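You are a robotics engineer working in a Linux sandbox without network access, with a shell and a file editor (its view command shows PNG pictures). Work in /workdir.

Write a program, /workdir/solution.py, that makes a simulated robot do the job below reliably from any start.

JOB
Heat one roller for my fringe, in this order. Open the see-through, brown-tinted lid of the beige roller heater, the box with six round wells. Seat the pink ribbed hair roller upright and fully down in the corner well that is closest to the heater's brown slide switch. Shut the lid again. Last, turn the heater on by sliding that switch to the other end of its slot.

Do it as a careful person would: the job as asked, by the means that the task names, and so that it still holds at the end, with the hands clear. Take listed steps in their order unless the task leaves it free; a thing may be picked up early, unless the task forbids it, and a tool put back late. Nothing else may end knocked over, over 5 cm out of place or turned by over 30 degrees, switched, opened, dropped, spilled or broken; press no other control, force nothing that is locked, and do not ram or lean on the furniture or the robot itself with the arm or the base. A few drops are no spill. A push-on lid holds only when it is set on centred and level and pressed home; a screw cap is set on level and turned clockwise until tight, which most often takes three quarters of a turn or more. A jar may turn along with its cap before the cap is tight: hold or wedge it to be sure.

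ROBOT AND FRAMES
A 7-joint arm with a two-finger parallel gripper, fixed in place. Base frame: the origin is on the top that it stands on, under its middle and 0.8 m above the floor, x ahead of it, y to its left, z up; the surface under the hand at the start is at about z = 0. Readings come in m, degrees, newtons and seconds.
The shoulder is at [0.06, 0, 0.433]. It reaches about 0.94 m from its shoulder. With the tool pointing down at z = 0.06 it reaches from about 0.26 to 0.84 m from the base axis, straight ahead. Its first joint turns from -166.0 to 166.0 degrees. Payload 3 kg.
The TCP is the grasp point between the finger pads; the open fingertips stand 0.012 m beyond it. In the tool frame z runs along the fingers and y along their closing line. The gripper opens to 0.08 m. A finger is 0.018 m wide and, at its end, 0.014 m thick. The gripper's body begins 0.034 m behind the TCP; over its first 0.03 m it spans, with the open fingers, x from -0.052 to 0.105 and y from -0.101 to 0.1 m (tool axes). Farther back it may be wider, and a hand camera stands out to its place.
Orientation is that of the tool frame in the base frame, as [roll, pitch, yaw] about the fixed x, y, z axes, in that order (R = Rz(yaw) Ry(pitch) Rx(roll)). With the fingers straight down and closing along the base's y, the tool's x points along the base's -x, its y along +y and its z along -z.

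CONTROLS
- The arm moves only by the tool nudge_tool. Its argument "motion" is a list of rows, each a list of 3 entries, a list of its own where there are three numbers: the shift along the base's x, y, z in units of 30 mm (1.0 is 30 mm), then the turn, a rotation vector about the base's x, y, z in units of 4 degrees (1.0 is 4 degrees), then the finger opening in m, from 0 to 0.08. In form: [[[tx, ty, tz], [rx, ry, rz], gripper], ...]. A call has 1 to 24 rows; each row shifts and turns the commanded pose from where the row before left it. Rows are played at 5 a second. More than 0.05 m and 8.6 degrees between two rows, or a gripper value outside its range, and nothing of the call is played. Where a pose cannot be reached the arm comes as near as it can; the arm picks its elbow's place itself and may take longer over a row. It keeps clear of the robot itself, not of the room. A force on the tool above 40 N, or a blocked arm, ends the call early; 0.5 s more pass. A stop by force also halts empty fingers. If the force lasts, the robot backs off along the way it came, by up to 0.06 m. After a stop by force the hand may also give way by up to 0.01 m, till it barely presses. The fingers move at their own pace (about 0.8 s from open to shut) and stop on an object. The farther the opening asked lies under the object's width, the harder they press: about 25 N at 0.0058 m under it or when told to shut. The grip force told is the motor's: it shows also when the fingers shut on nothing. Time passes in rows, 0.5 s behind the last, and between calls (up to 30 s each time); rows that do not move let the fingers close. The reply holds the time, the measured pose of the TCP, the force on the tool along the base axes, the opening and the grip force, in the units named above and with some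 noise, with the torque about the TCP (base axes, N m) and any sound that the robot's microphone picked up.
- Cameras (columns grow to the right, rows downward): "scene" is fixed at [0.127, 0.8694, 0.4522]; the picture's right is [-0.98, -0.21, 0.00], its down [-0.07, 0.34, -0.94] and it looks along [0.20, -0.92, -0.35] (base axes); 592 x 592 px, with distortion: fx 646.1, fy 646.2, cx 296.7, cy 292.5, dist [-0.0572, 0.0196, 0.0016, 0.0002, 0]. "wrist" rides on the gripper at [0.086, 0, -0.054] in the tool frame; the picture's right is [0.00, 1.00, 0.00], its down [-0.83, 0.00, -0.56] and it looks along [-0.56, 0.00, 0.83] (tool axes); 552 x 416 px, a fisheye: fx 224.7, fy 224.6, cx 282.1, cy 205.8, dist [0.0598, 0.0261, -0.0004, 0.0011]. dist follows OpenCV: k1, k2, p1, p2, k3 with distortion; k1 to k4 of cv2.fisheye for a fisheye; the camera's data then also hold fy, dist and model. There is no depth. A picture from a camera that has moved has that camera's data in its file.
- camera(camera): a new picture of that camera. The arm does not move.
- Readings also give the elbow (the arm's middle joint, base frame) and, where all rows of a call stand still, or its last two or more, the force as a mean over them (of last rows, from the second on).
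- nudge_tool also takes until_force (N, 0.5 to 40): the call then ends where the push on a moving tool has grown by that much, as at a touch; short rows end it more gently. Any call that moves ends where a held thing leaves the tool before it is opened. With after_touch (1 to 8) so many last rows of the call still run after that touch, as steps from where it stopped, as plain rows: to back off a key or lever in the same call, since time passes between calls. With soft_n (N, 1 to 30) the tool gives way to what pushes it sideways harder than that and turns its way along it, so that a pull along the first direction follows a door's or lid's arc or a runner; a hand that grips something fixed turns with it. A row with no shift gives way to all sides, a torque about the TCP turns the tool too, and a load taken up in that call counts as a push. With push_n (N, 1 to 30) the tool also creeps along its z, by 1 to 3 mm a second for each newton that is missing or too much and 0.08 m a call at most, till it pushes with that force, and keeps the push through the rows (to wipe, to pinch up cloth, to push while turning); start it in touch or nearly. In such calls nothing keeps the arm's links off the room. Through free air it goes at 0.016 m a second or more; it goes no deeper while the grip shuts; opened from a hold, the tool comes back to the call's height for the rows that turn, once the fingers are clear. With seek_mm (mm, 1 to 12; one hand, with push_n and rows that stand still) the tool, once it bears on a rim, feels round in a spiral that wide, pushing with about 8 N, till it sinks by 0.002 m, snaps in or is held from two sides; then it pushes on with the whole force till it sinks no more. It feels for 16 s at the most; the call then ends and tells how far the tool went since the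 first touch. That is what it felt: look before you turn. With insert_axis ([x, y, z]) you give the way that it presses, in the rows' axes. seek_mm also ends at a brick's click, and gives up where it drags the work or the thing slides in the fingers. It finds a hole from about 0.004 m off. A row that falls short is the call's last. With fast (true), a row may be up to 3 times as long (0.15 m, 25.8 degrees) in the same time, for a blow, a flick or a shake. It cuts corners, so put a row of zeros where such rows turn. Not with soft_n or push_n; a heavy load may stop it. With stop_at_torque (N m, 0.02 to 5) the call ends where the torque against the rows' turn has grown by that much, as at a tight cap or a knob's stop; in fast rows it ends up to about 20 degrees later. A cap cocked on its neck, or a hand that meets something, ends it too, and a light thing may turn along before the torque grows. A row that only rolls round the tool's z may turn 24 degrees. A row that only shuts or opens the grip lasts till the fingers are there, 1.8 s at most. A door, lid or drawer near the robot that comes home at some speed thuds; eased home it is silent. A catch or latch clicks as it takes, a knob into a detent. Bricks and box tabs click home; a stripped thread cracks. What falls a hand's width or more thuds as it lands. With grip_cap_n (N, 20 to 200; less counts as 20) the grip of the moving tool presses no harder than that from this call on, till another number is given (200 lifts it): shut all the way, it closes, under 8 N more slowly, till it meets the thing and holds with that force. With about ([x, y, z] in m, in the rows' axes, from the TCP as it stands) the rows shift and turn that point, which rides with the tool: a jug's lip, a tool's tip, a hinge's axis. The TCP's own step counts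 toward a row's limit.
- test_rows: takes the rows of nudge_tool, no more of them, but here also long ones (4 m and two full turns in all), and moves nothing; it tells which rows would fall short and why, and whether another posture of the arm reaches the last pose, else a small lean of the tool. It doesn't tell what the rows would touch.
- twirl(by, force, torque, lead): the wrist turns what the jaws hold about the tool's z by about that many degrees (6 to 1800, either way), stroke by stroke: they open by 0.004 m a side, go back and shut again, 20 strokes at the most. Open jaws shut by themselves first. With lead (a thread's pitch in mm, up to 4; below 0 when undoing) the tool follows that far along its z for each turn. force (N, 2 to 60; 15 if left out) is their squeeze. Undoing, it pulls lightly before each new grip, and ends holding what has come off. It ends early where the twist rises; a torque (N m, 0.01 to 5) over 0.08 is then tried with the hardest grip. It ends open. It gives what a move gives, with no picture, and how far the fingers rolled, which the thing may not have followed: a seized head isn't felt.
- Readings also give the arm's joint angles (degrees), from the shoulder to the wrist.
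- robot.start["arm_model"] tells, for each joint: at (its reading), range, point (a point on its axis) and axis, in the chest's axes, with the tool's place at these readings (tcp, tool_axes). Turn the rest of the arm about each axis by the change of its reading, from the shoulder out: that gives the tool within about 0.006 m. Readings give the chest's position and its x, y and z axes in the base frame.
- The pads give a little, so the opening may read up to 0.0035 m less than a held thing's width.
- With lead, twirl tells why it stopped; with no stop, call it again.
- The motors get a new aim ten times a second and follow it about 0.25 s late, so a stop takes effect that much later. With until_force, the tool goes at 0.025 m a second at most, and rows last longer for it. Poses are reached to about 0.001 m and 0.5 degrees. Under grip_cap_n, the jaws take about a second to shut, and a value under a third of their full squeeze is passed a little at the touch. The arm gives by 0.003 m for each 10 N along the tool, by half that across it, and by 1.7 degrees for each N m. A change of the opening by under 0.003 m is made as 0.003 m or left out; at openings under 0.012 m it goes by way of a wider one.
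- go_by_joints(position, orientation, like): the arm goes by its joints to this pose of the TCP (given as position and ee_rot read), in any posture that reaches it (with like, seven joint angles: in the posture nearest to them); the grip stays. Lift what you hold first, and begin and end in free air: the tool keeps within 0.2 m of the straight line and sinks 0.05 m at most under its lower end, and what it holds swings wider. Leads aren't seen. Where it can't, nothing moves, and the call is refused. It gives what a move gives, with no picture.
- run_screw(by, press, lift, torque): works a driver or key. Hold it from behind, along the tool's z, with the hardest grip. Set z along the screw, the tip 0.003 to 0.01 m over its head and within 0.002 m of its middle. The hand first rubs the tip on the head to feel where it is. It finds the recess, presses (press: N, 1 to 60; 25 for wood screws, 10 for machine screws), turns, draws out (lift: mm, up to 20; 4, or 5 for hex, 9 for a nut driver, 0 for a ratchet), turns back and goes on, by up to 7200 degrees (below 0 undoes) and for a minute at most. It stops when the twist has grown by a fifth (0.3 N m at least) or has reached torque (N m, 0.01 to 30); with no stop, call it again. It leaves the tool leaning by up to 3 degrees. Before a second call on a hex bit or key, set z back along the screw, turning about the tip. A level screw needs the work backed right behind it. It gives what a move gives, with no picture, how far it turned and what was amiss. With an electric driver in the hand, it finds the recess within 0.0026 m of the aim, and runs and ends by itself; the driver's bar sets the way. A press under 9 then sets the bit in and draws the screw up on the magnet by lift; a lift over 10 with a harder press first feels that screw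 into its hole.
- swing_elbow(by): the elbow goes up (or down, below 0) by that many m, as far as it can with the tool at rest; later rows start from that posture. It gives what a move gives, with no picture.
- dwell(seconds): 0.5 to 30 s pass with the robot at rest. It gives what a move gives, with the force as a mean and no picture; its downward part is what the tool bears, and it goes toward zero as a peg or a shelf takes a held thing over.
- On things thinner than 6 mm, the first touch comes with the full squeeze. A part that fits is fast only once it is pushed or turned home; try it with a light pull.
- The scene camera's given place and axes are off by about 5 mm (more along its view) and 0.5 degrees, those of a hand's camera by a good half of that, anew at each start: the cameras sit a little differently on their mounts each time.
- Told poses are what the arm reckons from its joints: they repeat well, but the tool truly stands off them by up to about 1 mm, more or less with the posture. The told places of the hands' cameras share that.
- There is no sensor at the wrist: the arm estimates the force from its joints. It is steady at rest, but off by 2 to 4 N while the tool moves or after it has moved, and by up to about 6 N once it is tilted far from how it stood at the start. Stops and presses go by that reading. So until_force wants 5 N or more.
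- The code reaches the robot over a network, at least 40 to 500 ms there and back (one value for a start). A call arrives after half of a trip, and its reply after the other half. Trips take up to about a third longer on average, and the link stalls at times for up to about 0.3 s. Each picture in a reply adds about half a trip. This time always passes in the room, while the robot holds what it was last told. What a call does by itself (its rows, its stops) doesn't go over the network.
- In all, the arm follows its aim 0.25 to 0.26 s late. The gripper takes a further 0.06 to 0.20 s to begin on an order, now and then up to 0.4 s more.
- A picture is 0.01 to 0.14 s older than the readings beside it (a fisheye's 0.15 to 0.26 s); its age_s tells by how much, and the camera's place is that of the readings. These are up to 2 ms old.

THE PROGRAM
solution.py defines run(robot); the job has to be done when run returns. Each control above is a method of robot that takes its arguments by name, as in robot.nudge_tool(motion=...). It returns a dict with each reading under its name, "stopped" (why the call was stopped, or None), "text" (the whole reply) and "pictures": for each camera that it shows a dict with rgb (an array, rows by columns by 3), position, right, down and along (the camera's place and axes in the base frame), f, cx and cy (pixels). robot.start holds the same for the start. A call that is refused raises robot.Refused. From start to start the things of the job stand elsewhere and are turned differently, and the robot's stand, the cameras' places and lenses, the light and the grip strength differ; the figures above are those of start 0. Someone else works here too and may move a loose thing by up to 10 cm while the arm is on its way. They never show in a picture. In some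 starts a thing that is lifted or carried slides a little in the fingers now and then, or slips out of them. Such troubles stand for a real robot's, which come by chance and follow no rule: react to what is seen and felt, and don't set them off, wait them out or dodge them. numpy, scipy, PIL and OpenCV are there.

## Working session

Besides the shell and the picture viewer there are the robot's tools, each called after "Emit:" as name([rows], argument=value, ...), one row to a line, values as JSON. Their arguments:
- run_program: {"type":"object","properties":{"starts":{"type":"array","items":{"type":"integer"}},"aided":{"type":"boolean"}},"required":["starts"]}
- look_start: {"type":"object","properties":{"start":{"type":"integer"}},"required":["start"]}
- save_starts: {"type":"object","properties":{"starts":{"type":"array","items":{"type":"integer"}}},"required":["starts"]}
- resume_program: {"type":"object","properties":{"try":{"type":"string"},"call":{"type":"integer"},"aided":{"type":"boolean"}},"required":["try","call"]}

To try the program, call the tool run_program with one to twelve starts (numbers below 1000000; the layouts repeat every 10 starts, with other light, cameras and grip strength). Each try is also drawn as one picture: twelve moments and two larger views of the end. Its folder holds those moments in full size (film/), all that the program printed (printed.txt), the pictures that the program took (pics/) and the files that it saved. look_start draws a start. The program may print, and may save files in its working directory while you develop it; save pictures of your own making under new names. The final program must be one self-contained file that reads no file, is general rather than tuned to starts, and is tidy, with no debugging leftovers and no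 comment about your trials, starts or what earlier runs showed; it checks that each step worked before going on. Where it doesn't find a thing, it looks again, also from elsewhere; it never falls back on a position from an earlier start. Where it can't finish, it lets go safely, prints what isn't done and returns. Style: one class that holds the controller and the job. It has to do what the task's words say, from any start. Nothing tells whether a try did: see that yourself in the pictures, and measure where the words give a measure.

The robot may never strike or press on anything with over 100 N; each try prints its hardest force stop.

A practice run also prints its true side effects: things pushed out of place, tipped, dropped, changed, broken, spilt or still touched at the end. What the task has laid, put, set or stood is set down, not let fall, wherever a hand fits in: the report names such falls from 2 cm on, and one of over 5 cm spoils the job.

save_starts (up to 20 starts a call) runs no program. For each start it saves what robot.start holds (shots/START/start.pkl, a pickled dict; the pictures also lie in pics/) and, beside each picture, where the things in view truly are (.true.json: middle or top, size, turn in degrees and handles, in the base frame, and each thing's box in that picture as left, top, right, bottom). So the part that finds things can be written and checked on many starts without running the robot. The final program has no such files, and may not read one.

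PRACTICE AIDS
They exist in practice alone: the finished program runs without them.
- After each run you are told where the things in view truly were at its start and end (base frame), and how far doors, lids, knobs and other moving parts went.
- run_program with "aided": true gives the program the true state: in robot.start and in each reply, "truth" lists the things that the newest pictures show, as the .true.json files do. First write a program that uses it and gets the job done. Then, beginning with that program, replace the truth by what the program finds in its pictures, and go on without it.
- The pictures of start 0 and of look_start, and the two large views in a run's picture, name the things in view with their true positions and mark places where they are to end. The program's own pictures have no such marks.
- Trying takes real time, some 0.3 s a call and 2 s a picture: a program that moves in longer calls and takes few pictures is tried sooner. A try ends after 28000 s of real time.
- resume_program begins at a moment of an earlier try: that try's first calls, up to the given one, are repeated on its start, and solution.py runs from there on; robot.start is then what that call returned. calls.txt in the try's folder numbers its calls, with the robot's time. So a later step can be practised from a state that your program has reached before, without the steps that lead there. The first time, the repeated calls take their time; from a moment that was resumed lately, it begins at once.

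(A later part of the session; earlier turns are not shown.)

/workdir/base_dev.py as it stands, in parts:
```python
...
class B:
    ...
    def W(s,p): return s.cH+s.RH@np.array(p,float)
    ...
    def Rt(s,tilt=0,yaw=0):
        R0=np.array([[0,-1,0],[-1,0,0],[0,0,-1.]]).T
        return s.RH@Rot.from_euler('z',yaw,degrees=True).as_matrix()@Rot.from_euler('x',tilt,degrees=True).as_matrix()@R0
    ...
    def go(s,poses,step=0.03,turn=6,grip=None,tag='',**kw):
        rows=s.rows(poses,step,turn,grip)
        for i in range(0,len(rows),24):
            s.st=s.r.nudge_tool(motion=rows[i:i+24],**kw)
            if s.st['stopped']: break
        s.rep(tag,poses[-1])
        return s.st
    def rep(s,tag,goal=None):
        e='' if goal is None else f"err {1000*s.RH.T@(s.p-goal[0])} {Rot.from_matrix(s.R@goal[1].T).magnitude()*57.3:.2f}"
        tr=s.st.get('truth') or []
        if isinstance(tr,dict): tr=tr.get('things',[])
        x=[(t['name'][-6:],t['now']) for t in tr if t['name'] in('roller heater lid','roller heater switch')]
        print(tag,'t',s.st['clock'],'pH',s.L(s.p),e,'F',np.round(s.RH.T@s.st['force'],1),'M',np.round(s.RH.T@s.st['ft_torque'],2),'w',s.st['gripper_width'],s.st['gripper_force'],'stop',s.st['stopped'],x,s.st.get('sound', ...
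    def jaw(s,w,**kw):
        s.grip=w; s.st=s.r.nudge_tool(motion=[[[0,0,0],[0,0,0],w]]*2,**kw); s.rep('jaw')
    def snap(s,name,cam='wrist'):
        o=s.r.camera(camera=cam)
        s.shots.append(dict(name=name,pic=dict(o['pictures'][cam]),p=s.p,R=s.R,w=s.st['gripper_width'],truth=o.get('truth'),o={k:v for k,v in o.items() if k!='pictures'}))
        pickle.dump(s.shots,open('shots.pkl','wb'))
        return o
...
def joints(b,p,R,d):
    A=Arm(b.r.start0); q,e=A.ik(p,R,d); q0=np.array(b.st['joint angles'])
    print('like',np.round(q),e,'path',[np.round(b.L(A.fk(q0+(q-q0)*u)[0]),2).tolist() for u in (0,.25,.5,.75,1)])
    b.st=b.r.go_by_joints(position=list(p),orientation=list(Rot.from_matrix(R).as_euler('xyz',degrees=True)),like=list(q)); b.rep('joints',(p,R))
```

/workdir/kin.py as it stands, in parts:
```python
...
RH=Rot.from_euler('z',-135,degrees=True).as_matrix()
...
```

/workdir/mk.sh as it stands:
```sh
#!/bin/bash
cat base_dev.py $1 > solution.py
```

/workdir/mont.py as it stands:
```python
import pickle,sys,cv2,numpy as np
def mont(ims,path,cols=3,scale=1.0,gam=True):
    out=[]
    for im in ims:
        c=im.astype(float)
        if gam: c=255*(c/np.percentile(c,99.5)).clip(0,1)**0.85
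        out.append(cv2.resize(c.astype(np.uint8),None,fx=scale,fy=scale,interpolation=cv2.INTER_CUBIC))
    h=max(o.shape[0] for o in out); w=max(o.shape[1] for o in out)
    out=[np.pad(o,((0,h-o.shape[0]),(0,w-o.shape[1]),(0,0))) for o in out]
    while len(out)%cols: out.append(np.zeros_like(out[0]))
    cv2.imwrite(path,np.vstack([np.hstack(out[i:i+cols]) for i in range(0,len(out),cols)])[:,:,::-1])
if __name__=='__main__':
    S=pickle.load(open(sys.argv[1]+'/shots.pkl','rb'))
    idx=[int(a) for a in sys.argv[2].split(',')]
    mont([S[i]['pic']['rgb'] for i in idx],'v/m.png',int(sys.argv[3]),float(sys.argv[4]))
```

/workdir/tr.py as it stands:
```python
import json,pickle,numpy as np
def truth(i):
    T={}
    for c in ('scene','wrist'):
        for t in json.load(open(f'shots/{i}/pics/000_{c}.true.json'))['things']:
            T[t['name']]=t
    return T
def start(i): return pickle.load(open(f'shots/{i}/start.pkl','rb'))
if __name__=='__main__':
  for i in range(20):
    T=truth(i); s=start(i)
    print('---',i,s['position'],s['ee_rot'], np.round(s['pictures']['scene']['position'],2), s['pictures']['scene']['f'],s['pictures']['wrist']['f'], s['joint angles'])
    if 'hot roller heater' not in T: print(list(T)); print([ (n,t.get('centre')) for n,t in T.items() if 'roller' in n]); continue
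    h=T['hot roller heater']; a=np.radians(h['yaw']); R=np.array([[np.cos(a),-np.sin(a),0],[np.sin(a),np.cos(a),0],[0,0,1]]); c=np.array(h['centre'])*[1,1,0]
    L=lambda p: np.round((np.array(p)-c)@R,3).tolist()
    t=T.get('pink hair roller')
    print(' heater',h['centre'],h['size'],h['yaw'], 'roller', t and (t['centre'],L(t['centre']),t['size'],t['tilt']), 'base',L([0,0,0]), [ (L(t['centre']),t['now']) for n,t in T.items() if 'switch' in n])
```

View /workdir/v/m.png

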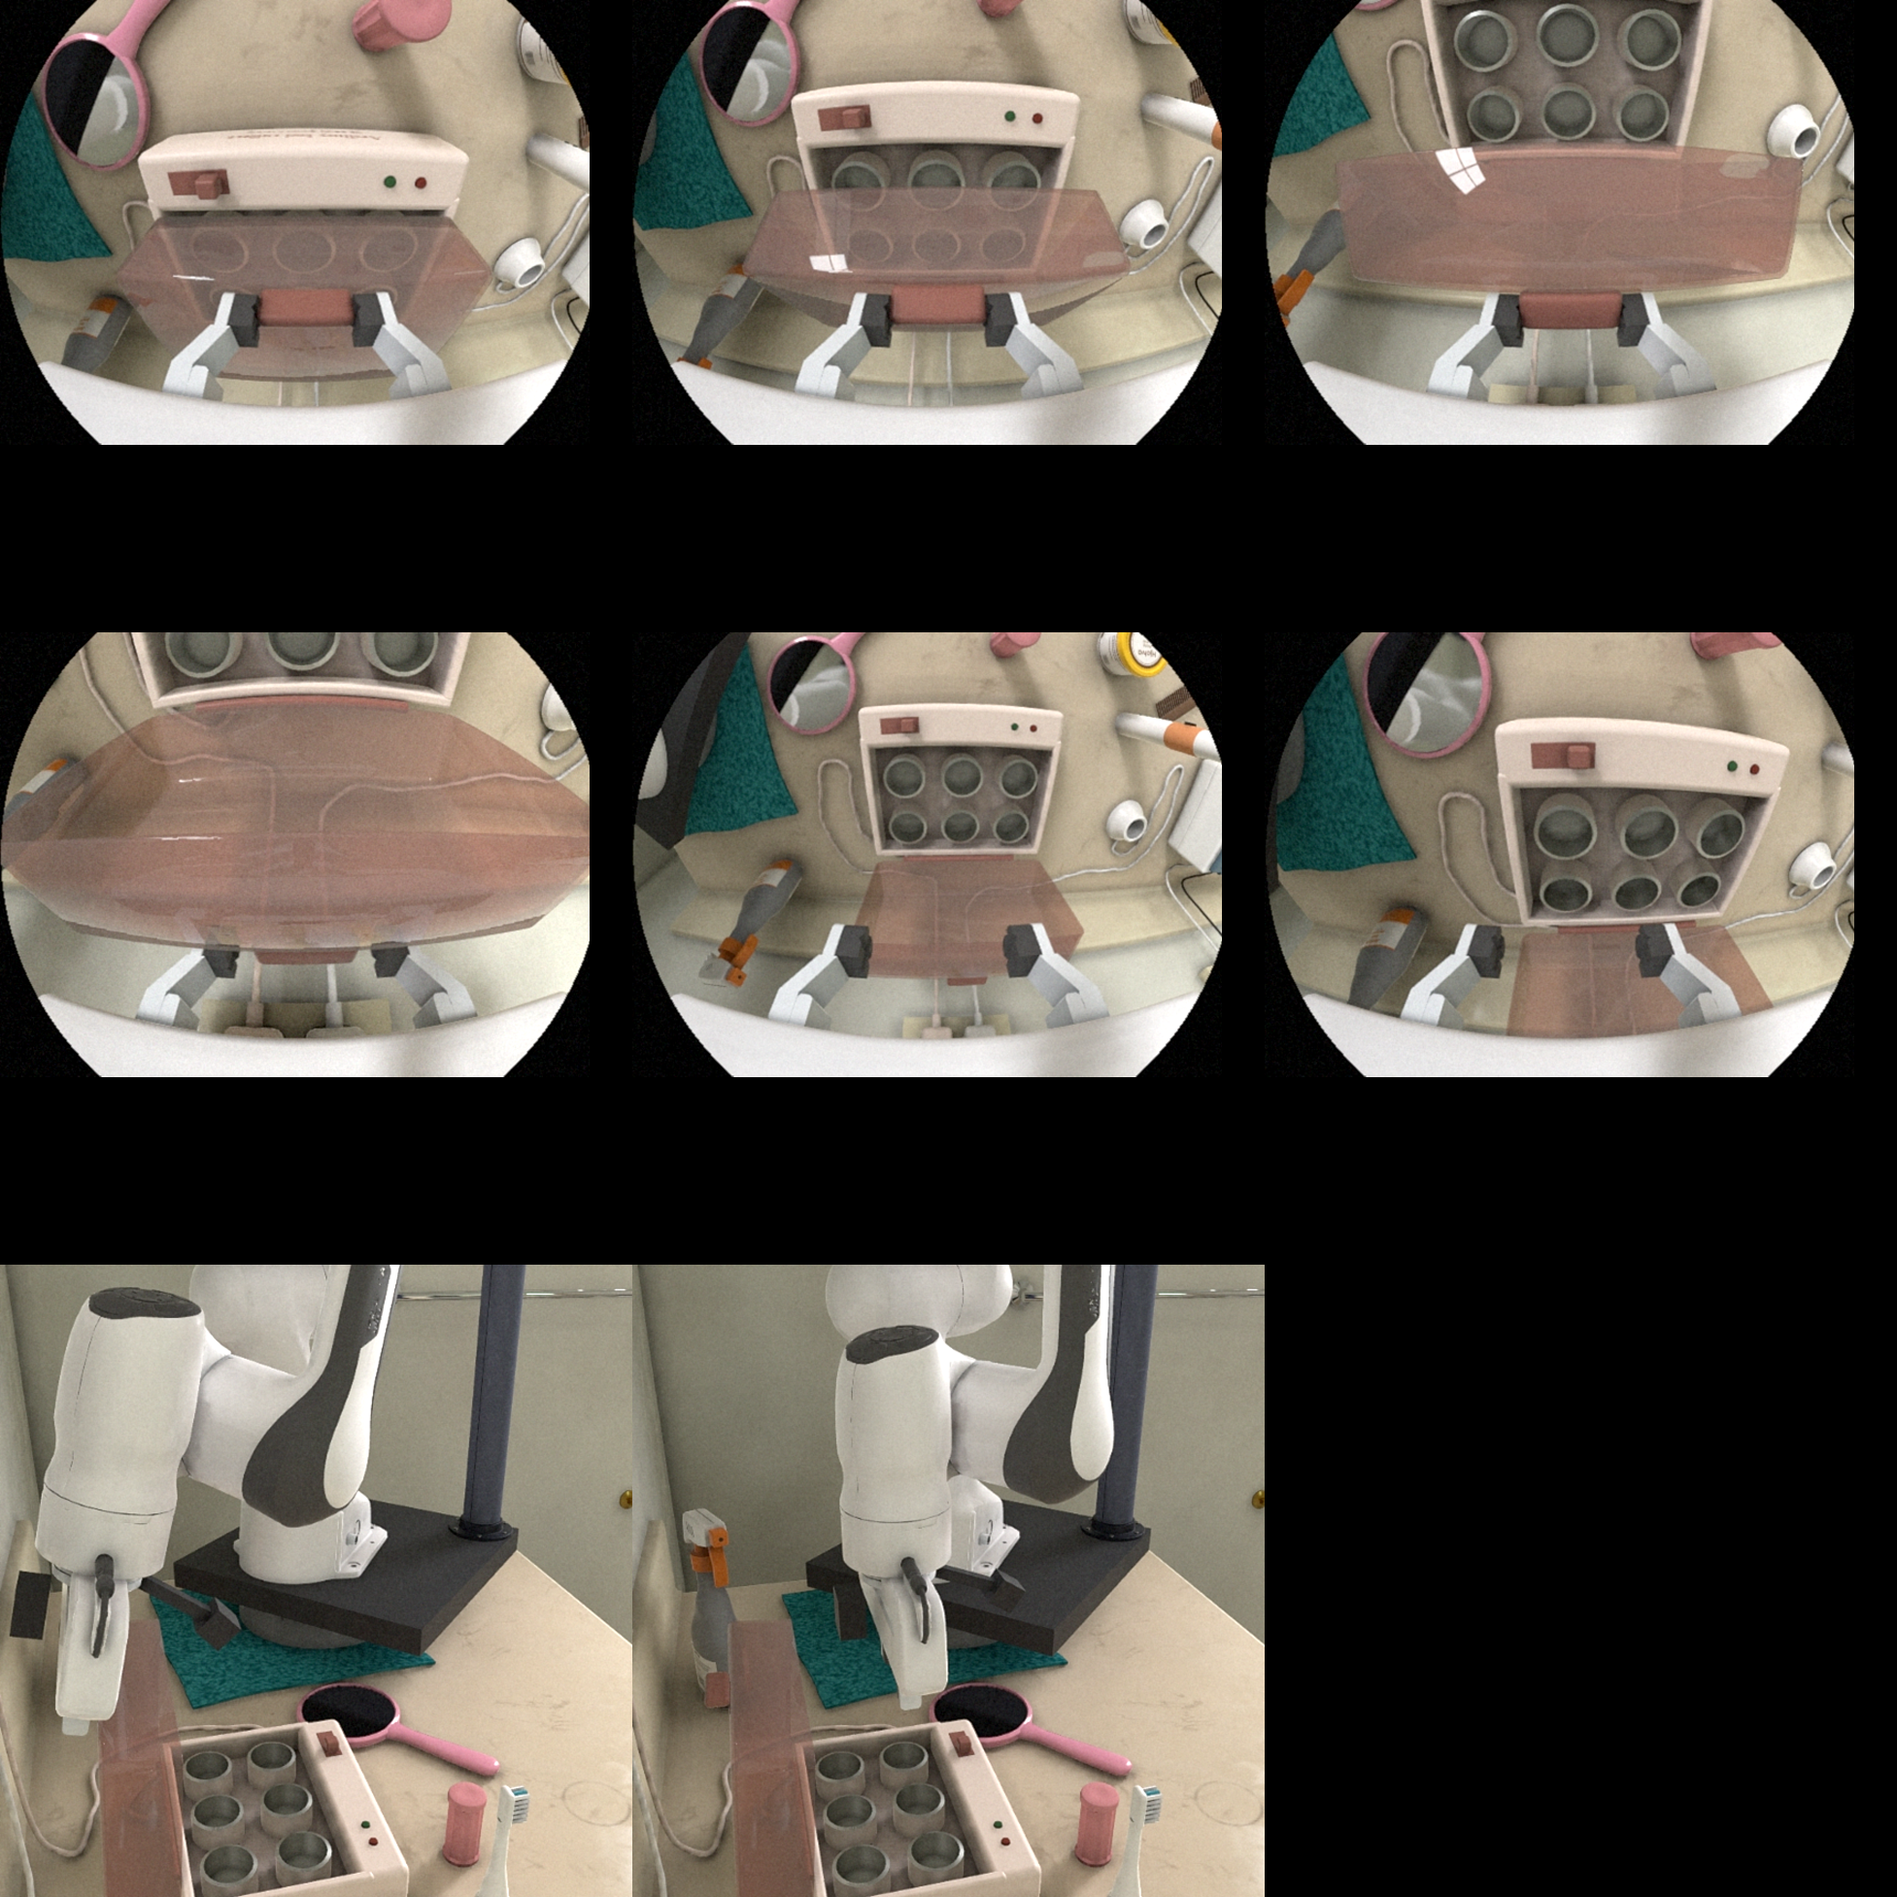

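```bash
cd /workdir
cat > e3.py <<'E'
def run(robot):
    b=B(robot); robot.start0=robot.start
    b.go([(b.W([0,-0.03,0.33]),b.Rt())],tag='a'); b.snap('high')
    b.go([(b.W([0,-0.02,0.21]),b.Rt())],tag='a')
    joints(b,b.W([0,-0.02,0.21]),b.Rt(),65); b.snap('mid')
    piv=np.array([0,0.091,0.058]); g=np.array([0,-0.038,0.124])
    al=lambda th: 25*np.clip((th-35)/55,0,1)
    def pose(th):
        R=b.Rt(al(th)); p=piv+Rot.from_euler('x',-th,degrees=True).apply(g-piv)
        return b.W(p)-R[:,2]*0.003,R
    def arc(ths,f0,**kw):
        off=np.zeros(3)
        for a,c in zip(ths[:-1],ths[1:]):
            F=b.RH.T@(np.array(b.st['force'])-f0); rad=Rot.from_euler('x',-a,degrees=True).apply(g-piv); rad/=np.linalg.norm(rad)
            give=b.RH@(rad*(F@rad)*0.0002+np.array([F[0]*0.00012,0,0]))
            n=max(1,int(abs(c-a)/2.5)); P=[pose(t) for t in np.linspace(a,c,n+1)]
            rows=[[list((P[i+1][0]-P[i][0]+give/n)/0.03),list(Rot.from_matrix(P[i+1][1]@P[i][1].T).as_rotvec(degrees=True)/4),b.grip] for i in range(n)]
            b.st=robot.nudge_tool(motion=rows,**kw); b.rep(f'th{c}',P[-1])
            if b.st['stopped']: print(b.st['text']); break
    p,R=pose(0)
    b.go([(p+[0,0,0.03],R)],tag='above',grip=0.06); b.snap('above')
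    b.go([(p,R)],tag='at',until_force=8); f0=np.array(b.st['force'])
    b.jaw(0.0,grip_cap_n=25); b.snap('grip')
    arc([0,5,15,30,45,60,75,85,90],f0); b.snap('opened')
    b.jaw(0.06); hold=(b.p,b.R); b.snap('rel','scene')
    b.go([(b.p-b.R[:,2]*0.03,b.R)],tag='back'); b.snap('back')
    b.go([(b.W([0.03,0.04,0.225]),b.Rt(10)),(b.W([0.06,-0.01,0.20]),b.Rt())],tag='look',grip=0.08); b.snap('look')
    b.go([(b.W([0.062,-0.011,0.12]),b.Rt())],tag='look'); b.snap('look2')
    o=b.snap('sc','scene'); T={t['name']:t for t in o['truth']}; r=np.array(T['pink hair roller']['centre']); r[2]=0
    print(robot.test_rows(motion=[[[0,0,0],[0,0,40],0.08],[[30,0,0],[0,0,0],0.08]]))
    b.go([(b.W([0.03,-0.15,0.17]),b.Rt()),(r+[0,0,0.17],b.Rt(0,45))],tag='over'); o=b.snap('over')
    T={t['name']:t for t in o['truth']}; r=np.array(T['pink hair roller']['centre']); r[2]=0
    b.go([(r+[0,0,0.10],b.Rt(0,45))],tag='over2'); b.snap('over2')
    b.go([(r+[0,0,0.056],b.Rt(0,45))],tag='down',until_force=8); b.snap('down')
    b.jaw(0.0,grip_cap_n=30); b.snap('held')
    b.go([(r+[0,0,0.14],b.Rt(0,45))],tag='up',step=0.015); b.snap('up')
    b.go([(b.W([0.03,-0.15,0.14]),b.Rt()),(b.W([0.062,-0.011,0.14]),b.Rt())],tag='carry',step=0.02); b.snap('carry')
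    b.go([(b.W([0.062,-0.011,0.12]),b.Rt())],tag='pre'); b.snap('pre')
    b.go([(b.W([0.062,-0.011,0.08]),b.Rt())],tag='in',step=0.004,until_force=7); b.snap('in'); print(b.st['text'])
    b.jaw(0.055); o=b.snap('let'); print([t for t in o['truth'] if t['name']=='pink hair roller'])
    b.go([(b.W([0.062,-0.011,0.13]),b.Rt())],tag='out'); b.snap('seated')
    b.go([(b.W([0.06,-0.01,0.20]),b.Rt())],tag='look',grip=0.06); b.snap('seated2')
    b.go([(b.W([0.03,0.04,0.225]),b.Rt(10)),(hold[0]-hold[1][:,2]*0.03,hold[1])],tag='back'); b.snap('back2')
    b.go([hold],tag='at',until_force=8); f0=np.array(b.st['force'])
    b.jaw(0.0,grip_cap_n=25)
    arc([90,85,75,60,45,30,15,5],f0); arc([5,3,2,1,0,-1,-2],f0,until_force=10); print(b.st['text'])
    b.jaw(0.06)
    b.go([(b.p+[0,0,0.035],b.R)],tag='up'); b.snap('shut')
    R=b.Rt(15)
    b.go([(b.W([0.03,-0.10,0.15]),R)],tag='sw',grip=0.0); b.snap('sw')
    p=b.W([0.028,-0.068,0.061])-R[:,2]*0.012
    b.go([(p-R[:,2]*0.03,R)],tag='sw'); b.snap('sw2')
    b.go([(p,R)],tag='sw',until_force=6); b.snap('sw3')
    for k in range(12):
        b.st=robot.nudge_tool(motion=[[list(b.RH@[0.1,0,0]),[0,0,0],0.0]],until_force=15); b.rep('push'); print([l for l in b.st['text'].split('\n') if 'sound' in l or 'hear' in l])
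        if np.linalg.norm(b.st['force'])>15: break
    b.snap('pushed')
    b.go([(b.p-b.RH@[0.008,0,0],b.R),(b.p-b.RH@[0.008,0,0]-R[:,2]*0.06,b.R)],tag='off'); b.snap('on')
    b.go([(b.W([0.02,-0.03,0.19]),b.Rt())],tag='end',grip=0.08); b.snap('end'); b.snap('end','scene')
E
./mk.sh e3.py
```

```text
(no output)
```

Emit:
run_program(starts=[2], aided=true)

```text
start 2: the program ran to its end; ended at 102 s after 95 calls; force stops 0; side effects: none; picture: runs/004_start2/film.png
truly, at the start (base frame, m): roller heater lid middle [0.39, 0.218, 0.097], turned to -0.0 degrees (shut 0.0, open 100.0); pink hair roller middle [0.295, 0.383, 0.035], turned -81.0 degrees; front right roller well top [0.325, 0.196, 0.03], turned -135.0 degrees; roller heater switch middle [0.291, 0.241, 0.062], slid to 0.0 (shut 0.0, open 0.018); hot roller heater plug middle [0.51, 0.056, 0.24], turned -135.0 degrees; toothbrush charger plug middle [0.544, 0.089, 0.24], turned -135.0 degrees; small spray bottle trigger middle [0.292, -0.053, 0.18], turned to -0.0 degrees (shut 0.0, open 20.0); hot roller heater cord middle [0.386, 0.074, 0.031]; toothbrush head middle [0.473, 0.454, 0.193], turned -135.0 degrees; hot roller heater middle [0.376, 0.232, 0.028], turned -135.0 degrees; small spray bottle middle [0.279, -0.081, 0.112], turned -115.0 degrees; toothbrush charger cord middle [0.629, 0.304, 0.025]; toothbrush button middle [0.463, 0.463, 0.104], slid to -0.0 (shut 0.0, open 0.002)
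truly, at the end (base frame, m): roller heater lid middle [0.476, 0.133, 0.122], turned to 100.0 degrees (shut 0.0, open 100.0); pink hair roller middle [0.354, 0.173, 0.07], turned -133.0 degrees; front right roller well top [0.321, 0.19, 0.03], turned -132.0 degrees; roller heater switch middle [0.273, 0.22, 0.062], slid to 0.018 (shut 0.0, open 0.018); hot roller heater middle [0.372, 0.228, 0.028], turned -132.0 degrees; hot roller heater cord middle [0.386, 0.074, 0.031]; hot roller heater plug middle [0.51, 0.056, 0.24], turned -135.0 degrees; toothbrush charger plug middle [0.544, 0.089, 0.24], turned -135.0 degrees; hand mirror middle [0.171, 0.253, 0.006], turned -93.0 degrees; toothbrush head middle [0.473, 0.454, 0.193], turned -135.0 degrees; toothbrush button middle [0.463, 0.463, 0.104], slid to -0.0 (shut 0.0, open 0.002); electric toothbrush middle [0.474, 0.453, 0.084], turned -135.0 degrees; lid middle [0.389, 0.495, 0.048], turned -125.0 degrees; small spray bottle trigger middle [0.292, -0.053, 0.18], turned to -0.0 degrees (shut 0.0, open 20.0); body butter jar middle [0.389, 0.495, 0.025], turned -125.0 degrees; toothbrush charger cord middle [0.629, 0.304, 0.025]
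truly, parts that move: roller heater lid turns from 0 (shut) to 100 (open) degrees: -0 at the start, -0 to 100 on the way, 100 at the end; roller heater switch slides from 0 (shut) to 18 (open) mm: 0 at the start, 0 to 18 on the way, 18 at the end; small spray bottle trigger turns from 0 (shut) to 20 (open) degrees: -0 at the start, -0 to -0 on the way, -0 at the end; toothbrush button slides from 0 (shut) to 2 (open) mm: -0 at the start, -0 to -0 on the way, -0 at the end; top right drawer slides from 0 (shut) to 410 (open) mm: 0 at the start, 0 to 0 on the way, 0 at the end
9] M [ 0.01 -0.26 -0.12] w 0.0 16.7 stop None [('er lid', 100.0), ('switch', 0.0)]  [86.1, 33.3, -24.8, 155.9, 14.7, -1.6, 94.8]
[]
push t 90.9 pH [ 0.0356 -0.0706  0.0732]  F [-2.9 -2.8  0.3] M [-0.02  0.02 -0.09] w 0.0 16.0 stop None [('er lid', 100.0), ('switch', 0.0009)]  [86.0, 33.2, -24.6, 156.2, 14.8, -2.1, 94.8]
[]
push t 91.8 pH [ 0.0383 -0.0708  0.0732]  F [-5.2 -1.3  0.9] M [-0.02 -0.09 -0.12] w 0.0 16.8 stop None [('er lid', 100.0), ('switch', 0.0036)]  [86.0, 33.1, -24.5, 156.6, 14.9, -2.5, 94.8]
[]
push t 92.6 pH [ 0.0416 -0.0709  0.0734]  F [-5.9 -1.7  0.3] M [-0.14 -0.07 -0.11] w 0.0 16.3 stop None [('er lid', 100.0), ('switch', 0.0068)]  [86.1, 33.0, -24.3, 157.1, 15.0, -2.8, 94.9]
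[]
push t 93.5 pH [ 0.045  -0.0709  0.0732]  F [-5.  -1.5  1.2] M [-0.06 -0.15 -0.14] w 0.0 16.1 stop None [('er lid', 100.0), ('switch', 0.0103)]  [86.1, 32.9, -24.2, 157.6, 15.1, -3.2, 94.9]
[]
push t 94.4 pH [ 0.0477 -0.0706  0.0735]  F [-4.2 -1.3  0.6] M [-0.09 -0.08  0.02] w 0.0 16.5 stop None [('er lid', 100.0), ('switch', 0.0129)]  [86.2, 32.8, -24.1, 158.0, 15.2, -3.5, 95.0]
[]
push t 95.2 pH [ 0.0506 -0.0709  0.0732]  F [-4.6 -0.4 -0.7] M [-0.11 -0.13 -0.1 ] w 0.0 16.3 stop None [('er lid', 100.0), ('switch', 0.0159)]  [86.2, 32.7, -23.9, 158.5, 15.3, -3.9, 95.0]
[]
push t 96.1 pH [ 0.0532 -0.0709  0.0735]  F [-7.6 -0.8 -1.2] M [-0.04 -0.15 -0.02] w 0.0 16.5 stop None [('er lid', 100.0), ('switch', 0.018)]  [86.2, 32.6, -23.7, 158.9, 15.4, -4.4, 95.1]
[]
push t 96.9 pH [ 0.056  -0.0708  0.0739]  F [-9.3  1.1  0.2] M [ 0.03 -0.21  0.02] w 0.0 16.6 stop None [('er lid', 100.0), ('switch', 0.018)]  [86.3, 32.4, -23.7, 159.4, 15.5, -4.7, 95.1]
[]
push t 97.8 pH [ 0.059  -0.071   0.0741]  F [-6.8 -0.7  0.5] M [0.08 0.04 0.08] w 0.0 16.3 stop None [('er lid', 100.0), ('switch', 0.018)]  [86.5, 32.2, -23.6, 159.9, 15.6, -5.0, 95.2]
[]
push t 98.7 pH [ 0.0622 -0.0709  0.0743]  F [-7.2  0.4  4.8] M [ 0.02 -0.25 -0.06] w 0.0 16.6 stop None [('er lid', 100.0), ('switch', 0.018)]  [86.6, 32.2, -23.5, 160.3, 15.7, -5.3, 95.2]
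[]
off t 100.2 pH [ 0.0554 -0.0855  0.1315] err [ 1.2825  0.892  -0.7555] 0.35 F [-0.2 -1.2 -1.1] M [ 0.09  0.04 -0.08] w 0.0 16.1 stop None [('er lid', 100.0), ('switch', 0.018)]  [109.2, 21.9, -44.4, 163.3, 15.5, 6.5, 95.9]
end t 101.8 pH [ 0.0207 -0.0307  0.1903] err [ 0.7182 -0.6931  0.3   ] 0.30 F [-1.8 -0.3 -1.6] M [ 0.1  -0.14  0.05] w 0.08 0.0 stop None [('er lid', 100.0), ('switch', 0.018)]  [94.2, 4.4, -50.5, 161.7, 11.8, 15.6, 77.3]
```

```bash
cd /workdir; cat > sp.sh <<'E'
#!/bin/bash
sed -E "s/\('switch', -?0.0\)//; s/stop None//; s/\('er lid', ([-0-9.]+)\)/L\1/; s/ +/ /g" $1/printed.txt | grep -v -E '^(chest|elbow|joint|clock|position|ee_rot|force|mean force|ft_torque|gripper_|\[\]$)' | sed -E 's/err \[[^]]*\] //; s/M \[[^]]*\] //' | cut -c1-${2:-220}
E
chmod +x sp.sh; ./sp.sh runs/004_start2 600 | head -58
```

```text
a t 2.2 pH [ 0.0003 -0.0301 0.33 ] 0.17 F [-3.3 -0.3 1.6] w 0.08 0.1 [L-0.0, ] [18.3, -20.3, 23.4, 155.1, 11.6, 44.2, 77.1]
a t 4.1 pH [-0.0006 -0.0195 0.2102] 0.24 F [-1.2 0.4 1.2] w 0.08 0.0 [L-0.0, ] [13.3, 1.3, 25.5, 158.1, -0.9, 20.6, 84.6]
like [104. 3. -64. 158. 7. 21. 80.] 2.220446049250313e-13 path [[-0.0, -0.02, 0.21], [0.0, -0.02, 0.21], [0.0, -0.02, 0.21], [0.0, -0.02, 0.21], [-0.0, -0.02, 0.21]]
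above t 8.7 pH [ 0.0007 -0.038 0.1568] 0.33 F [-0.4 -0.9 1.3] w 0.06 0.0 [L-0.0, ] [85.9, 16.0, -35.3, 155.0, 39.2, 14.7, 58.3]
at t 10.8 pH [-0.0005 -0.0385 0.1275] 0.24 F [-0.4 -0.4 -0.2] w 0.06 0.0 [L-0.0, ] [78.5, 22.0, -25.9, 151.9, 48.5, 12.3, 51.2]
jaw t 12.7 pH [-0. -0.0385 0.1275] F [-0.7 0. 0.1] w 0.0398 23.2 [L0.0, ] [78.6, 22.0, -26.0, 152.0, 48.4, 12.3, 51.4]
th5 t 14.0 pH [-0.0002 -0.0327 0.1377] 0.20 F [ 1.8 -0.9 -2.2] w 0.0398 23.2 [L4.6, ] [79.7, 20.0, -28.7, 152.9, 45.7, 13.3, 52.4]
th15 t 15.5 pH [-0. -0.0172 0.1589] 0.14 F [-1.7 -1.4 -1.3] w 0.0398 22.4 [L15.1, ] [83.7, 16.0, -36.5, 154.7, 37.6, 15.5, 56.6]
th30 t 17.5 pH [0. 0.0115 0.1833] 0.00 F [-2.5 -3.3 2.1] w 0.0398 23.2 [L30.0, ] [87.2, 11.2, -46.6, 155.8, 26.8, 18.2, 60.5]
th45 t 19.3 pH [-0.0001 0.0452 0.1999] 0.18 F [-2.8 -2.1 -3.3] w 0.0398 23.4 [L44.7, ] [95.5, 10.0, -60.2, 156.3, 13.7, 18.5, 67.6]
th60 t 21.3 pH [-0.0006 0.0827 0.2072] 0.50 F [-1.3 -2.7 4.4] w 0.0398 23.1 [L59.6, ] [100.2, 13.6, -68.4, 155.9, 6.8, 16.8, 71.0]
th75 t 23.2 pH [-0.0008 0.1196 0.205 ] 0.21 F [-1.2 -4. 4.3] w 0.0398 23.3 [L74.7, ] [97.6, 20.5, -67.5, 155.0, 6.1, 12.8, 71.2]
th85 t 24.6 pH [-0.0007 0.1442 0.1979] 0.40 F [-3.2 -1.2 5. ] w 0.0398 22.5 [L85.1, ] [93.1, 25.5, -64.2, 153.9, 6.2, 9.3, 71.0]
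th90 t 25.7 pH [-0.0008 0.1555 0.1933] 0.63 F [ 0.6 -3. 2.6] w 0.04 23.3 [L89.9, ] [90.9, 28.0, -62.5, 153.5, 6.4, 7.2, 71.2]
jaw t 27.4 pH [-0.0011 0.1555 0.1927] F [-1.9 -1.8 2.9] w 0.0599 0.0 [L89.6, ] [91.3, 28.7, -62.6, 153.4, 6.6, 7.0, 71.7]
back t 28.7 pH [-0.0011 0.1425 0.2198] 0.00 F [-1.2 -0.6 0.4] w 0.0599 0.0 [L89.3, ] [103.9, 26.7, -74.0, 154.9, 5.9, 11.7, 72.3]
look t 31.2 pH [ 0.0609 -0.0096 0.1996] 0.32 F [-1. -0.7 0.3] w 0.0799 0.0 [L89.3, ] [151.8, 10.2, -106.5, 167.0, 31.2, 18.6, 60.1]
look t 33.4 pH [ 0.0613 -0.0112 0.1201] 0.10 F [ 0.3 -0.4 1. ] w 0.0799 0.1 [L89.3, ] [72.5, 19.9, -20.4, 158.3, 67.3, 7.4, 31.2]
{'stopped': None, 'text': 'would fall short: row 2 (row 2: the arm is stretched; short by 0.39 m and 0.0 degrees; no clear posture reaches the last pose from here)', 'would fall short': 'row 2 (row 2: the arm is stretched; short by 0.39 m and 0.0 degrees; no clear posture reaches the last pose from here)', 'truth': [{'name': 'roller heater lid', 'centre': [0.469, 0.14, 0.13], 'handles': [[0.486, 0.123, 0.188]], 'moves': 'turns', 'axis': [0.7, 0.71, 0.0], 'pivot': [0.442, 0.167, 0.058], 'now': 89.3, 'shut_open': [0.0, 100.0]}, {'name': 'pink hair roller', 'centre': [0.295, 0.383, 0.035], 'size'
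over t 37.6 pH [-0.0489 -0.1634 0.1701] 0.22 F [-0.1 -0.1 -0.4] w 0.0799 0.0 [L89.3, ] [94.3, 18.5, -31.0, 145.3, 28.0, 20.9, 38.1]
over2 t 39.1 pH [-0.0495 -0.1638 0.0995] 0.22 F [-0.6 -0.4 -1.6] w 0.0799 0.0 [L89.3, ] [82.8, 30.3, -17.0, 140.5, 40.8, 13.4, 28.1]
down t 41.8 pH [-0.0496 -0.1631 0.056 ] 0.30 F [-1.3 -0.1 0.7] w 0.0799 0.1 [L89.3, ] [76.8, 37.6, -10.1, 136.8, 44.9, 8.4, 24.2]
jaw t 43.7 pH [-0.0496 -0.1633 0.0563] F [-1.2 -0.1 0.7] w 0.0326 22.7 [L89.3, ] [76.8, 37.6, -10.1, 136.8, 44.9, 8.3, 24.2]
up t 45.9 pH [-0.0495 -0.1637 0.141 ] 0.44 F [-0.4 -0.5 -0.9] w 0.0326 23.1 [L89.3, ] [90.4, 23.7, -25.9, 143.4, 34.1, 18.6, 33.5]
carry t 50.0 pH [ 0.0612 -0.0105 0.14 ] 0.37 F [ 0.9 -0.6 -2.1] w 0.0326 22.9 [L89.3, ] [79.3, 15.3, -28.7, 161.6, 56.7, 8.4, 40.2]
pre t 51.0 pH [ 0.062 -0.0105 0.1198] 0.10 F [ 0.4 -1.9 0.8] w 0.0326 23.0 [L89.3, ] [72.0, 19.9, -20.1, 158.3, 67.7, 7.4, 30.6]
in t 52.8 pH [ 0.0614 -0.0106 0.1098] 0.10 F [-0.4 -0.6 0.1] w 0.0326 22.3 stop stopped in row 4: the force on the tool changed by as much as was asked; the commanded pose now lies on the row's line, as far along as the tool got [L89.4, ] [69.2, 22.3, -16.8, 156.5, 72.7, 6.7, 26.1]
stopped in row 4: the force on the tool changed by as much as was asked; the commanded pose now lies on the row's line, as far along as the tool got
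jaw t 54.5 pH [ 0.0614 -0.0106 0.1098] F [-0.3 -0.7 0.6] w 0.0546 0.1 [L89.4, ] [69.2, 22.3, -16.8, 156.5, 72.7, 6.7, 26.0]
[{'name': 'pink hair roller', 'centre': [0.357, 0.176, 0.07], 'size': [0.033, 0.033, 0.069], 'yaw': -135.0, 'tilt': 90, 'foot_top_z': [0.047, 0.093]}]
out t 55.6 pH [ 0.0624 -0.0115 0.1307] 0.20 F [ 0.3 -1.3 1. ] w 0.0546 0.0 [L89.4, ] [74.9, 17.1, -23.7, 160.4, 61.1, 7.9, 36.4]
look t 57.6 pH [ 0.06 -0.0098 0.1999] 0.74 F [-0.9 -0.6 1. ] w 0.0596 0.1 [L89.4, ] [96.4, -8.4, -67.3, 167.2, -28.2, 18.0, 101.6]
back t 59.9 pH [-0.0011 0.1433 0.219 ] 0.41 F [-0.7 -1.4 -0.5] w 0.0596 0.1 [L89.4, ] [84.5, 11.8, -64.3, 152.0, -43.7, 17.3, 107.9]
at t 61.9 pH [-0.0011 0.15 0.2063] 0.36 F [-1.3 -1.8 1.1] w 0.0596 0.1 stop stopped in row 1: the force on the tool changed by as much as was asked; the commanded pose now lies on the row's line, as far along as the tool got [L99.5, ] [80.6, 15.9, -60.8, 151.7, -40.8, 13.6, 106.0]
jaw t 63.6 pH [-0.0012 0.1491 0.2064] F [-1.1 -1.8 -0.2] w 0.0 17.5 [L100.0, ] [80.8, 15.8, -60.9, 151.7, -40.8, 13.7, 106.2]
th85 t 64.7 pH [-0.0008 0.1379 0.2113] 0.37 F [-2.4 0. 0.5] w 0.0 17.7 [L100.0, ] [80.5, 12.3, -59.9, 152.4, -39.2, 15.9, 104.2]
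th75 t 66.2 pH [-0.0013 0.1135 0.2194] 0.26 F [-4.1 -1.8 1.6] w 0.0 17.6 [L100.0, ] [80.5, 6.8, -57.9, 153.5, -35.8, 19.5, 101.5]
th60 t 68.1 pH [-0.0013 0.0761 0.2225] 0.19 F [-1.7 -0.8 0.4] w 0.0 17.4 [L100.0, ] [80.0, 2.4, -53.5, 155.3, -25.3, 21.6, 94.9]
th45 t 69.9 pH [-0.0012 0.0392 0.215 ] 0.21 F [-0. -0.4 -0.7] w 0.0 17.7 [L100.0, ] [80.2, 2.3, -48.6, 156.6, -7.6, 21.2, 83.7]
th30 t 71.8 pH [-0.0013 0.0057 0.1985] 0.14 F [-0.6 -0.2 0.1] w 0.0 17.8 [L100.0, ] [79.7, 5.5, -41.7, 157.0, 11.5, 19.3, 72.3]
th15 t 73.7 pH [-0.0012 -0.0231 0.1742] 0.14 F [ 0.3 -0.4 1.3] w 0.0 17.6 [L100.0, ] [78.3, 10.8, -33.5, 156.5, 22.9, 15.7, 68.3]
th5 t 75.2 pH [-0.0011 -0.0385 0.1531] 0.10 F [-0.6 0.2 0.6] w 0.0 17.8 [L100.0, ] [74.9, 15.1, -25.9, 155.2, 31.2, 13.0, 64.2]
th3 t 76.0 pH [-0.0004 -0.0403 0.149 ] 0.10 F [-0.8 0.4 -0.4] w 0.0 17.7 [L100.0, ] [74.1, 15.9, -24.5, 155.0, 32.6, 12.4, 63.4]
th2 t 76.9 pH [-0.0011 -0.041 0.1469] 0.14 F [-1.8 -0.5 0.3] w 0.0 17.5 [L100.0, ] [73.6, 16.4, -23.8, 154.7, 33.3, 12.3, 63.0]
th1 t 77.8 pH [-0.0008 -0.0421 0.1441] 0.14 F [-0.1 -0.7 0.5] w 0.0 18.1 [L100.0, ] [73.0, 16.9, -22.8, 154.6, 34.2, 11.9, 62.4]
th0 t 78.7 pH [-0.0007 -0.0438 0.1419] 0.14 F [0.1 0.5 1.1] w 0.0 18.1 [L100.0, ] [72.6, 17.3, -22.1, 154.4, 34.9, 11.6, 62.1]
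th-1 t 79.5 pH [-0.001 -0.0438 0.1392] 0.14 F [ 0.4 -1.1 -0.3] w 0.0 17.8 [L100.0, ] [71.9, 17.8, -21.3, 154.2, 35.6, 11.3, 61.5]
th-2 t 80.4 pH [-0.0001 -0.045 0.1368] 0.10 F [-1.8 0.1 2.5] w 0.0 17.9 [L100.0, ] [71.4, 18.2, -20.4, 154.1, 36.4, 10.8, 61.0]
jaw t 82.0 pH [-0.0001 -0.045 0.1367] F [-1.9 -0.2 2.6] w 0.0599 0.1 [L100.0, ] [71.4, 18.3, -20.4, 154.1, 36.4, 10.8, 61.0]
up t 83.1 pH [-0.0002 -0.0451 0.1721] 0.00 F [-0.9 0.6 -1.6] w 0.0599 0.1 [L100.0, ] [80.5, 10.9, -32.4, 156.8, 23.1, 15.3, 71.2]
sw t 84.6 pH [ 0.03 -0.0995 0.1493] 0.37 F [-2.1 -1.1 0.2] w 0.0 16.6 [L100.0, ] [115.0, 20.6, -51.3, 160.0, 8.8, 11.9, 101.4]
sw t 85.9 pH [ 0.0277 -0.0797 0.1011] 0.57 F [-0.5 -0.1 2.7] w 0.0 16.3 [L100.0, ] [95.3, 28.9, -32.8, 156.9, 13.8, 3.7, 95.8]
sw t 88.0 pH [ 0.0274 -0.0705 0.0729] 0.47 F [-0.1 -0.1 0.9] w 0.0 16.9 [L100.0, ] [85.9, 33.5, -25.1, 154.9, 14.5, -0.8, 94.6]
push t 89.1 pH [ 0.0315 -0.0709 0.0733] F [-2.1 -0.6 0.9] w 0.0 16.4 [L100.0, ] [86.1, 33.4, -24.9, 155.5, 14.7, -1.3, 94.7]
push t 90.0 pH [ 0.0337 -0.0709 0.0733] F [-2.7 -1.3 0.9] w 0.0 16.7 [L100.0, ] [86.1, 33.3, -24.8, 155.9, 14.7, -1.6, 94.8]
push t 90.9 pH [ 0.0356 -0.0706 0.0732] F [-2.9 -2.8 0.3] w 0.0 16.0 [L100.0, ('switch', 0.0009)] [86.0, 33.2, -24.6, 156.2, 14.8, -2.1, 94.8]
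push t 91.8 pH [ 0.0383 -0.0708 0.0732] F [-5.2 -1.3 0.9] w 0.0 16.8 [L100.0, ('switch', 0.0036)] [86.0, 33.1, -24.5, 156.6, 14.9, -2.5, 94.8]
push t 92.6 pH [ 0.0416 -0.0709 0.0734] F [-5.9 -1.7 0.3] w 0.0 16.3 [L100.0, ('switch', 0.0068)] [86.1, 33.0, -24.3, 157.1, 15.0, -2.8, 94.9]
```

View /workdir/runs/004_start2/film.png

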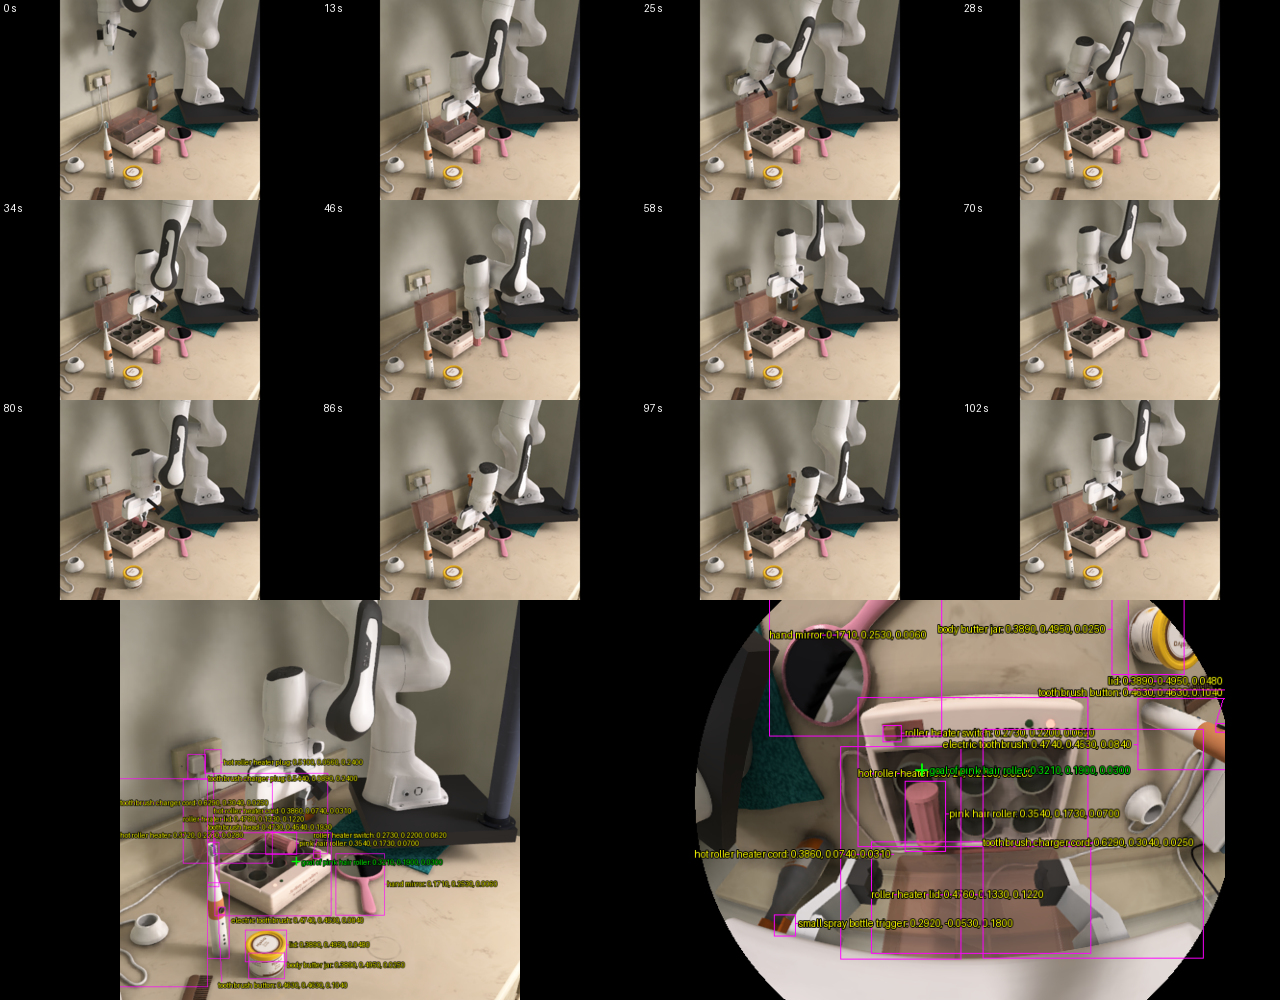

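```bash
cd /workdir
cat > vis.py <<'E'
import numpy as np, cv2, pickle
from scipy.spatial.transform import Rotation as Rot
from scipy.optimize import least_squares
from scipy.ndimage import map_coordinates
np.set_printoptions(precision=4,suppress=True,linewidth=200)
def proj(pic,P,m=None,R=None):
    A=np.array([pic['right'],pic['down'],pic['along']]); u,_,vt=np.linalg.svd(A); A=u@vt
    X=(np.asarray(P)-pic['position'])@A.T
    if m is not None: X=(X-m[:3])@Rot.from_rotvec(m[3:6]).as_matrix()
    k=pic['dist']
    if pic['model']=='fisheye':
        r=np.hypot(X[...,0],X[...,1])+1e-12; t=np.arctan2(r,X[...,2]); t2=t*t
        s=t*(1+t2*(k[0]+t2*(k[1]+t2*(k[2]+t2*k[3]))))/r
        x,y=X[...,0]*s,X[...,1]*s
    else:
        a,b=X[...,0]/X[...,2],X[...,1]/X[...,2]; r2=a*a+b*b; s=1+r2*(k[0]+r2*(k[1]+r2*k[4]))
        x=a*s+2*k[2]*a*b+k[3]*(r2+2*a*a); y=b*s+k[2]*(r2+2*b*b)+2*k[3]*a*b
    return np.stack([pic['f']*x+pic['cx'],pic['fy']*y+pic['cy']],-1)
def toW(h,P):
    return np.asarray(P)@Rot.from_euler('z',h[2]).as_matrix().T+[h[0],h[1],0]
def rect(pic,h,z,xr,yr,res,m=None):
    X,Y=np.meshgrid(np.arange(xr[0],xr[1],res),np.arange(yr[1],yr[0],-res))
    uv=proj(pic,toW(h,np.stack([X,Y,0*X+z],-1)),m).astype(np.float32)
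    return cv2.remap(pic['rgb'],uv[...,0],uv[...,1],cv2.INTER_CUBIC)
def load(r):
    import glob
    return pickle.load(open(glob.glob(f'runs/{r:03d}_*')[0]+'/shots.pkl','rb'))
E
python3 -c "
from vis import *
from mont import mont
S=load(2); h=[0.4117,0.1963,np.radians(-135)]
S3=load(3); S4=load(4); print([(i,s['name']) for i,s in enumerate(S4)])
ims=[rect(S[2]['pic'],h,0.056,(-0.12,0.12),(-0.1,0.1),0.0004),rect(S3[21]['pic'],h,0.056,(-0.12,0.12),(-0.1,0.1),0.0004)]
ims+=[S4[i]['pic']['rgb'][130:380,130:430].repeat(2,0).repeat(2,1) for i in (14,17,18,5)]
mont(ims,'v/m.png',3,1)
"
```

```text
[(0, 'high'), (1, 'mid'), (2, 'above'), (3, 'grip'), (4, 'opened'), (5, 'rel'), (6, 'back'), (7, 'look'), (8, 'look2'), (9, 'sc'), (10, 'over'), (11, 'over2'), (12, 'down'), (13, 'held'), (14, 'up'), (15, 'carry'), (16, 'pre'), (17, 'in'), (18, 'let'), (19, 'seated'), (20, 'seated2'), (21, 'back2'), (22, 'shut'), (23, 'sw'), (24, 'sw2'), (25, 'sw3'), (26, 'pushed'), (27, 'on'), (28, 'end'), (29, 'end')]
```

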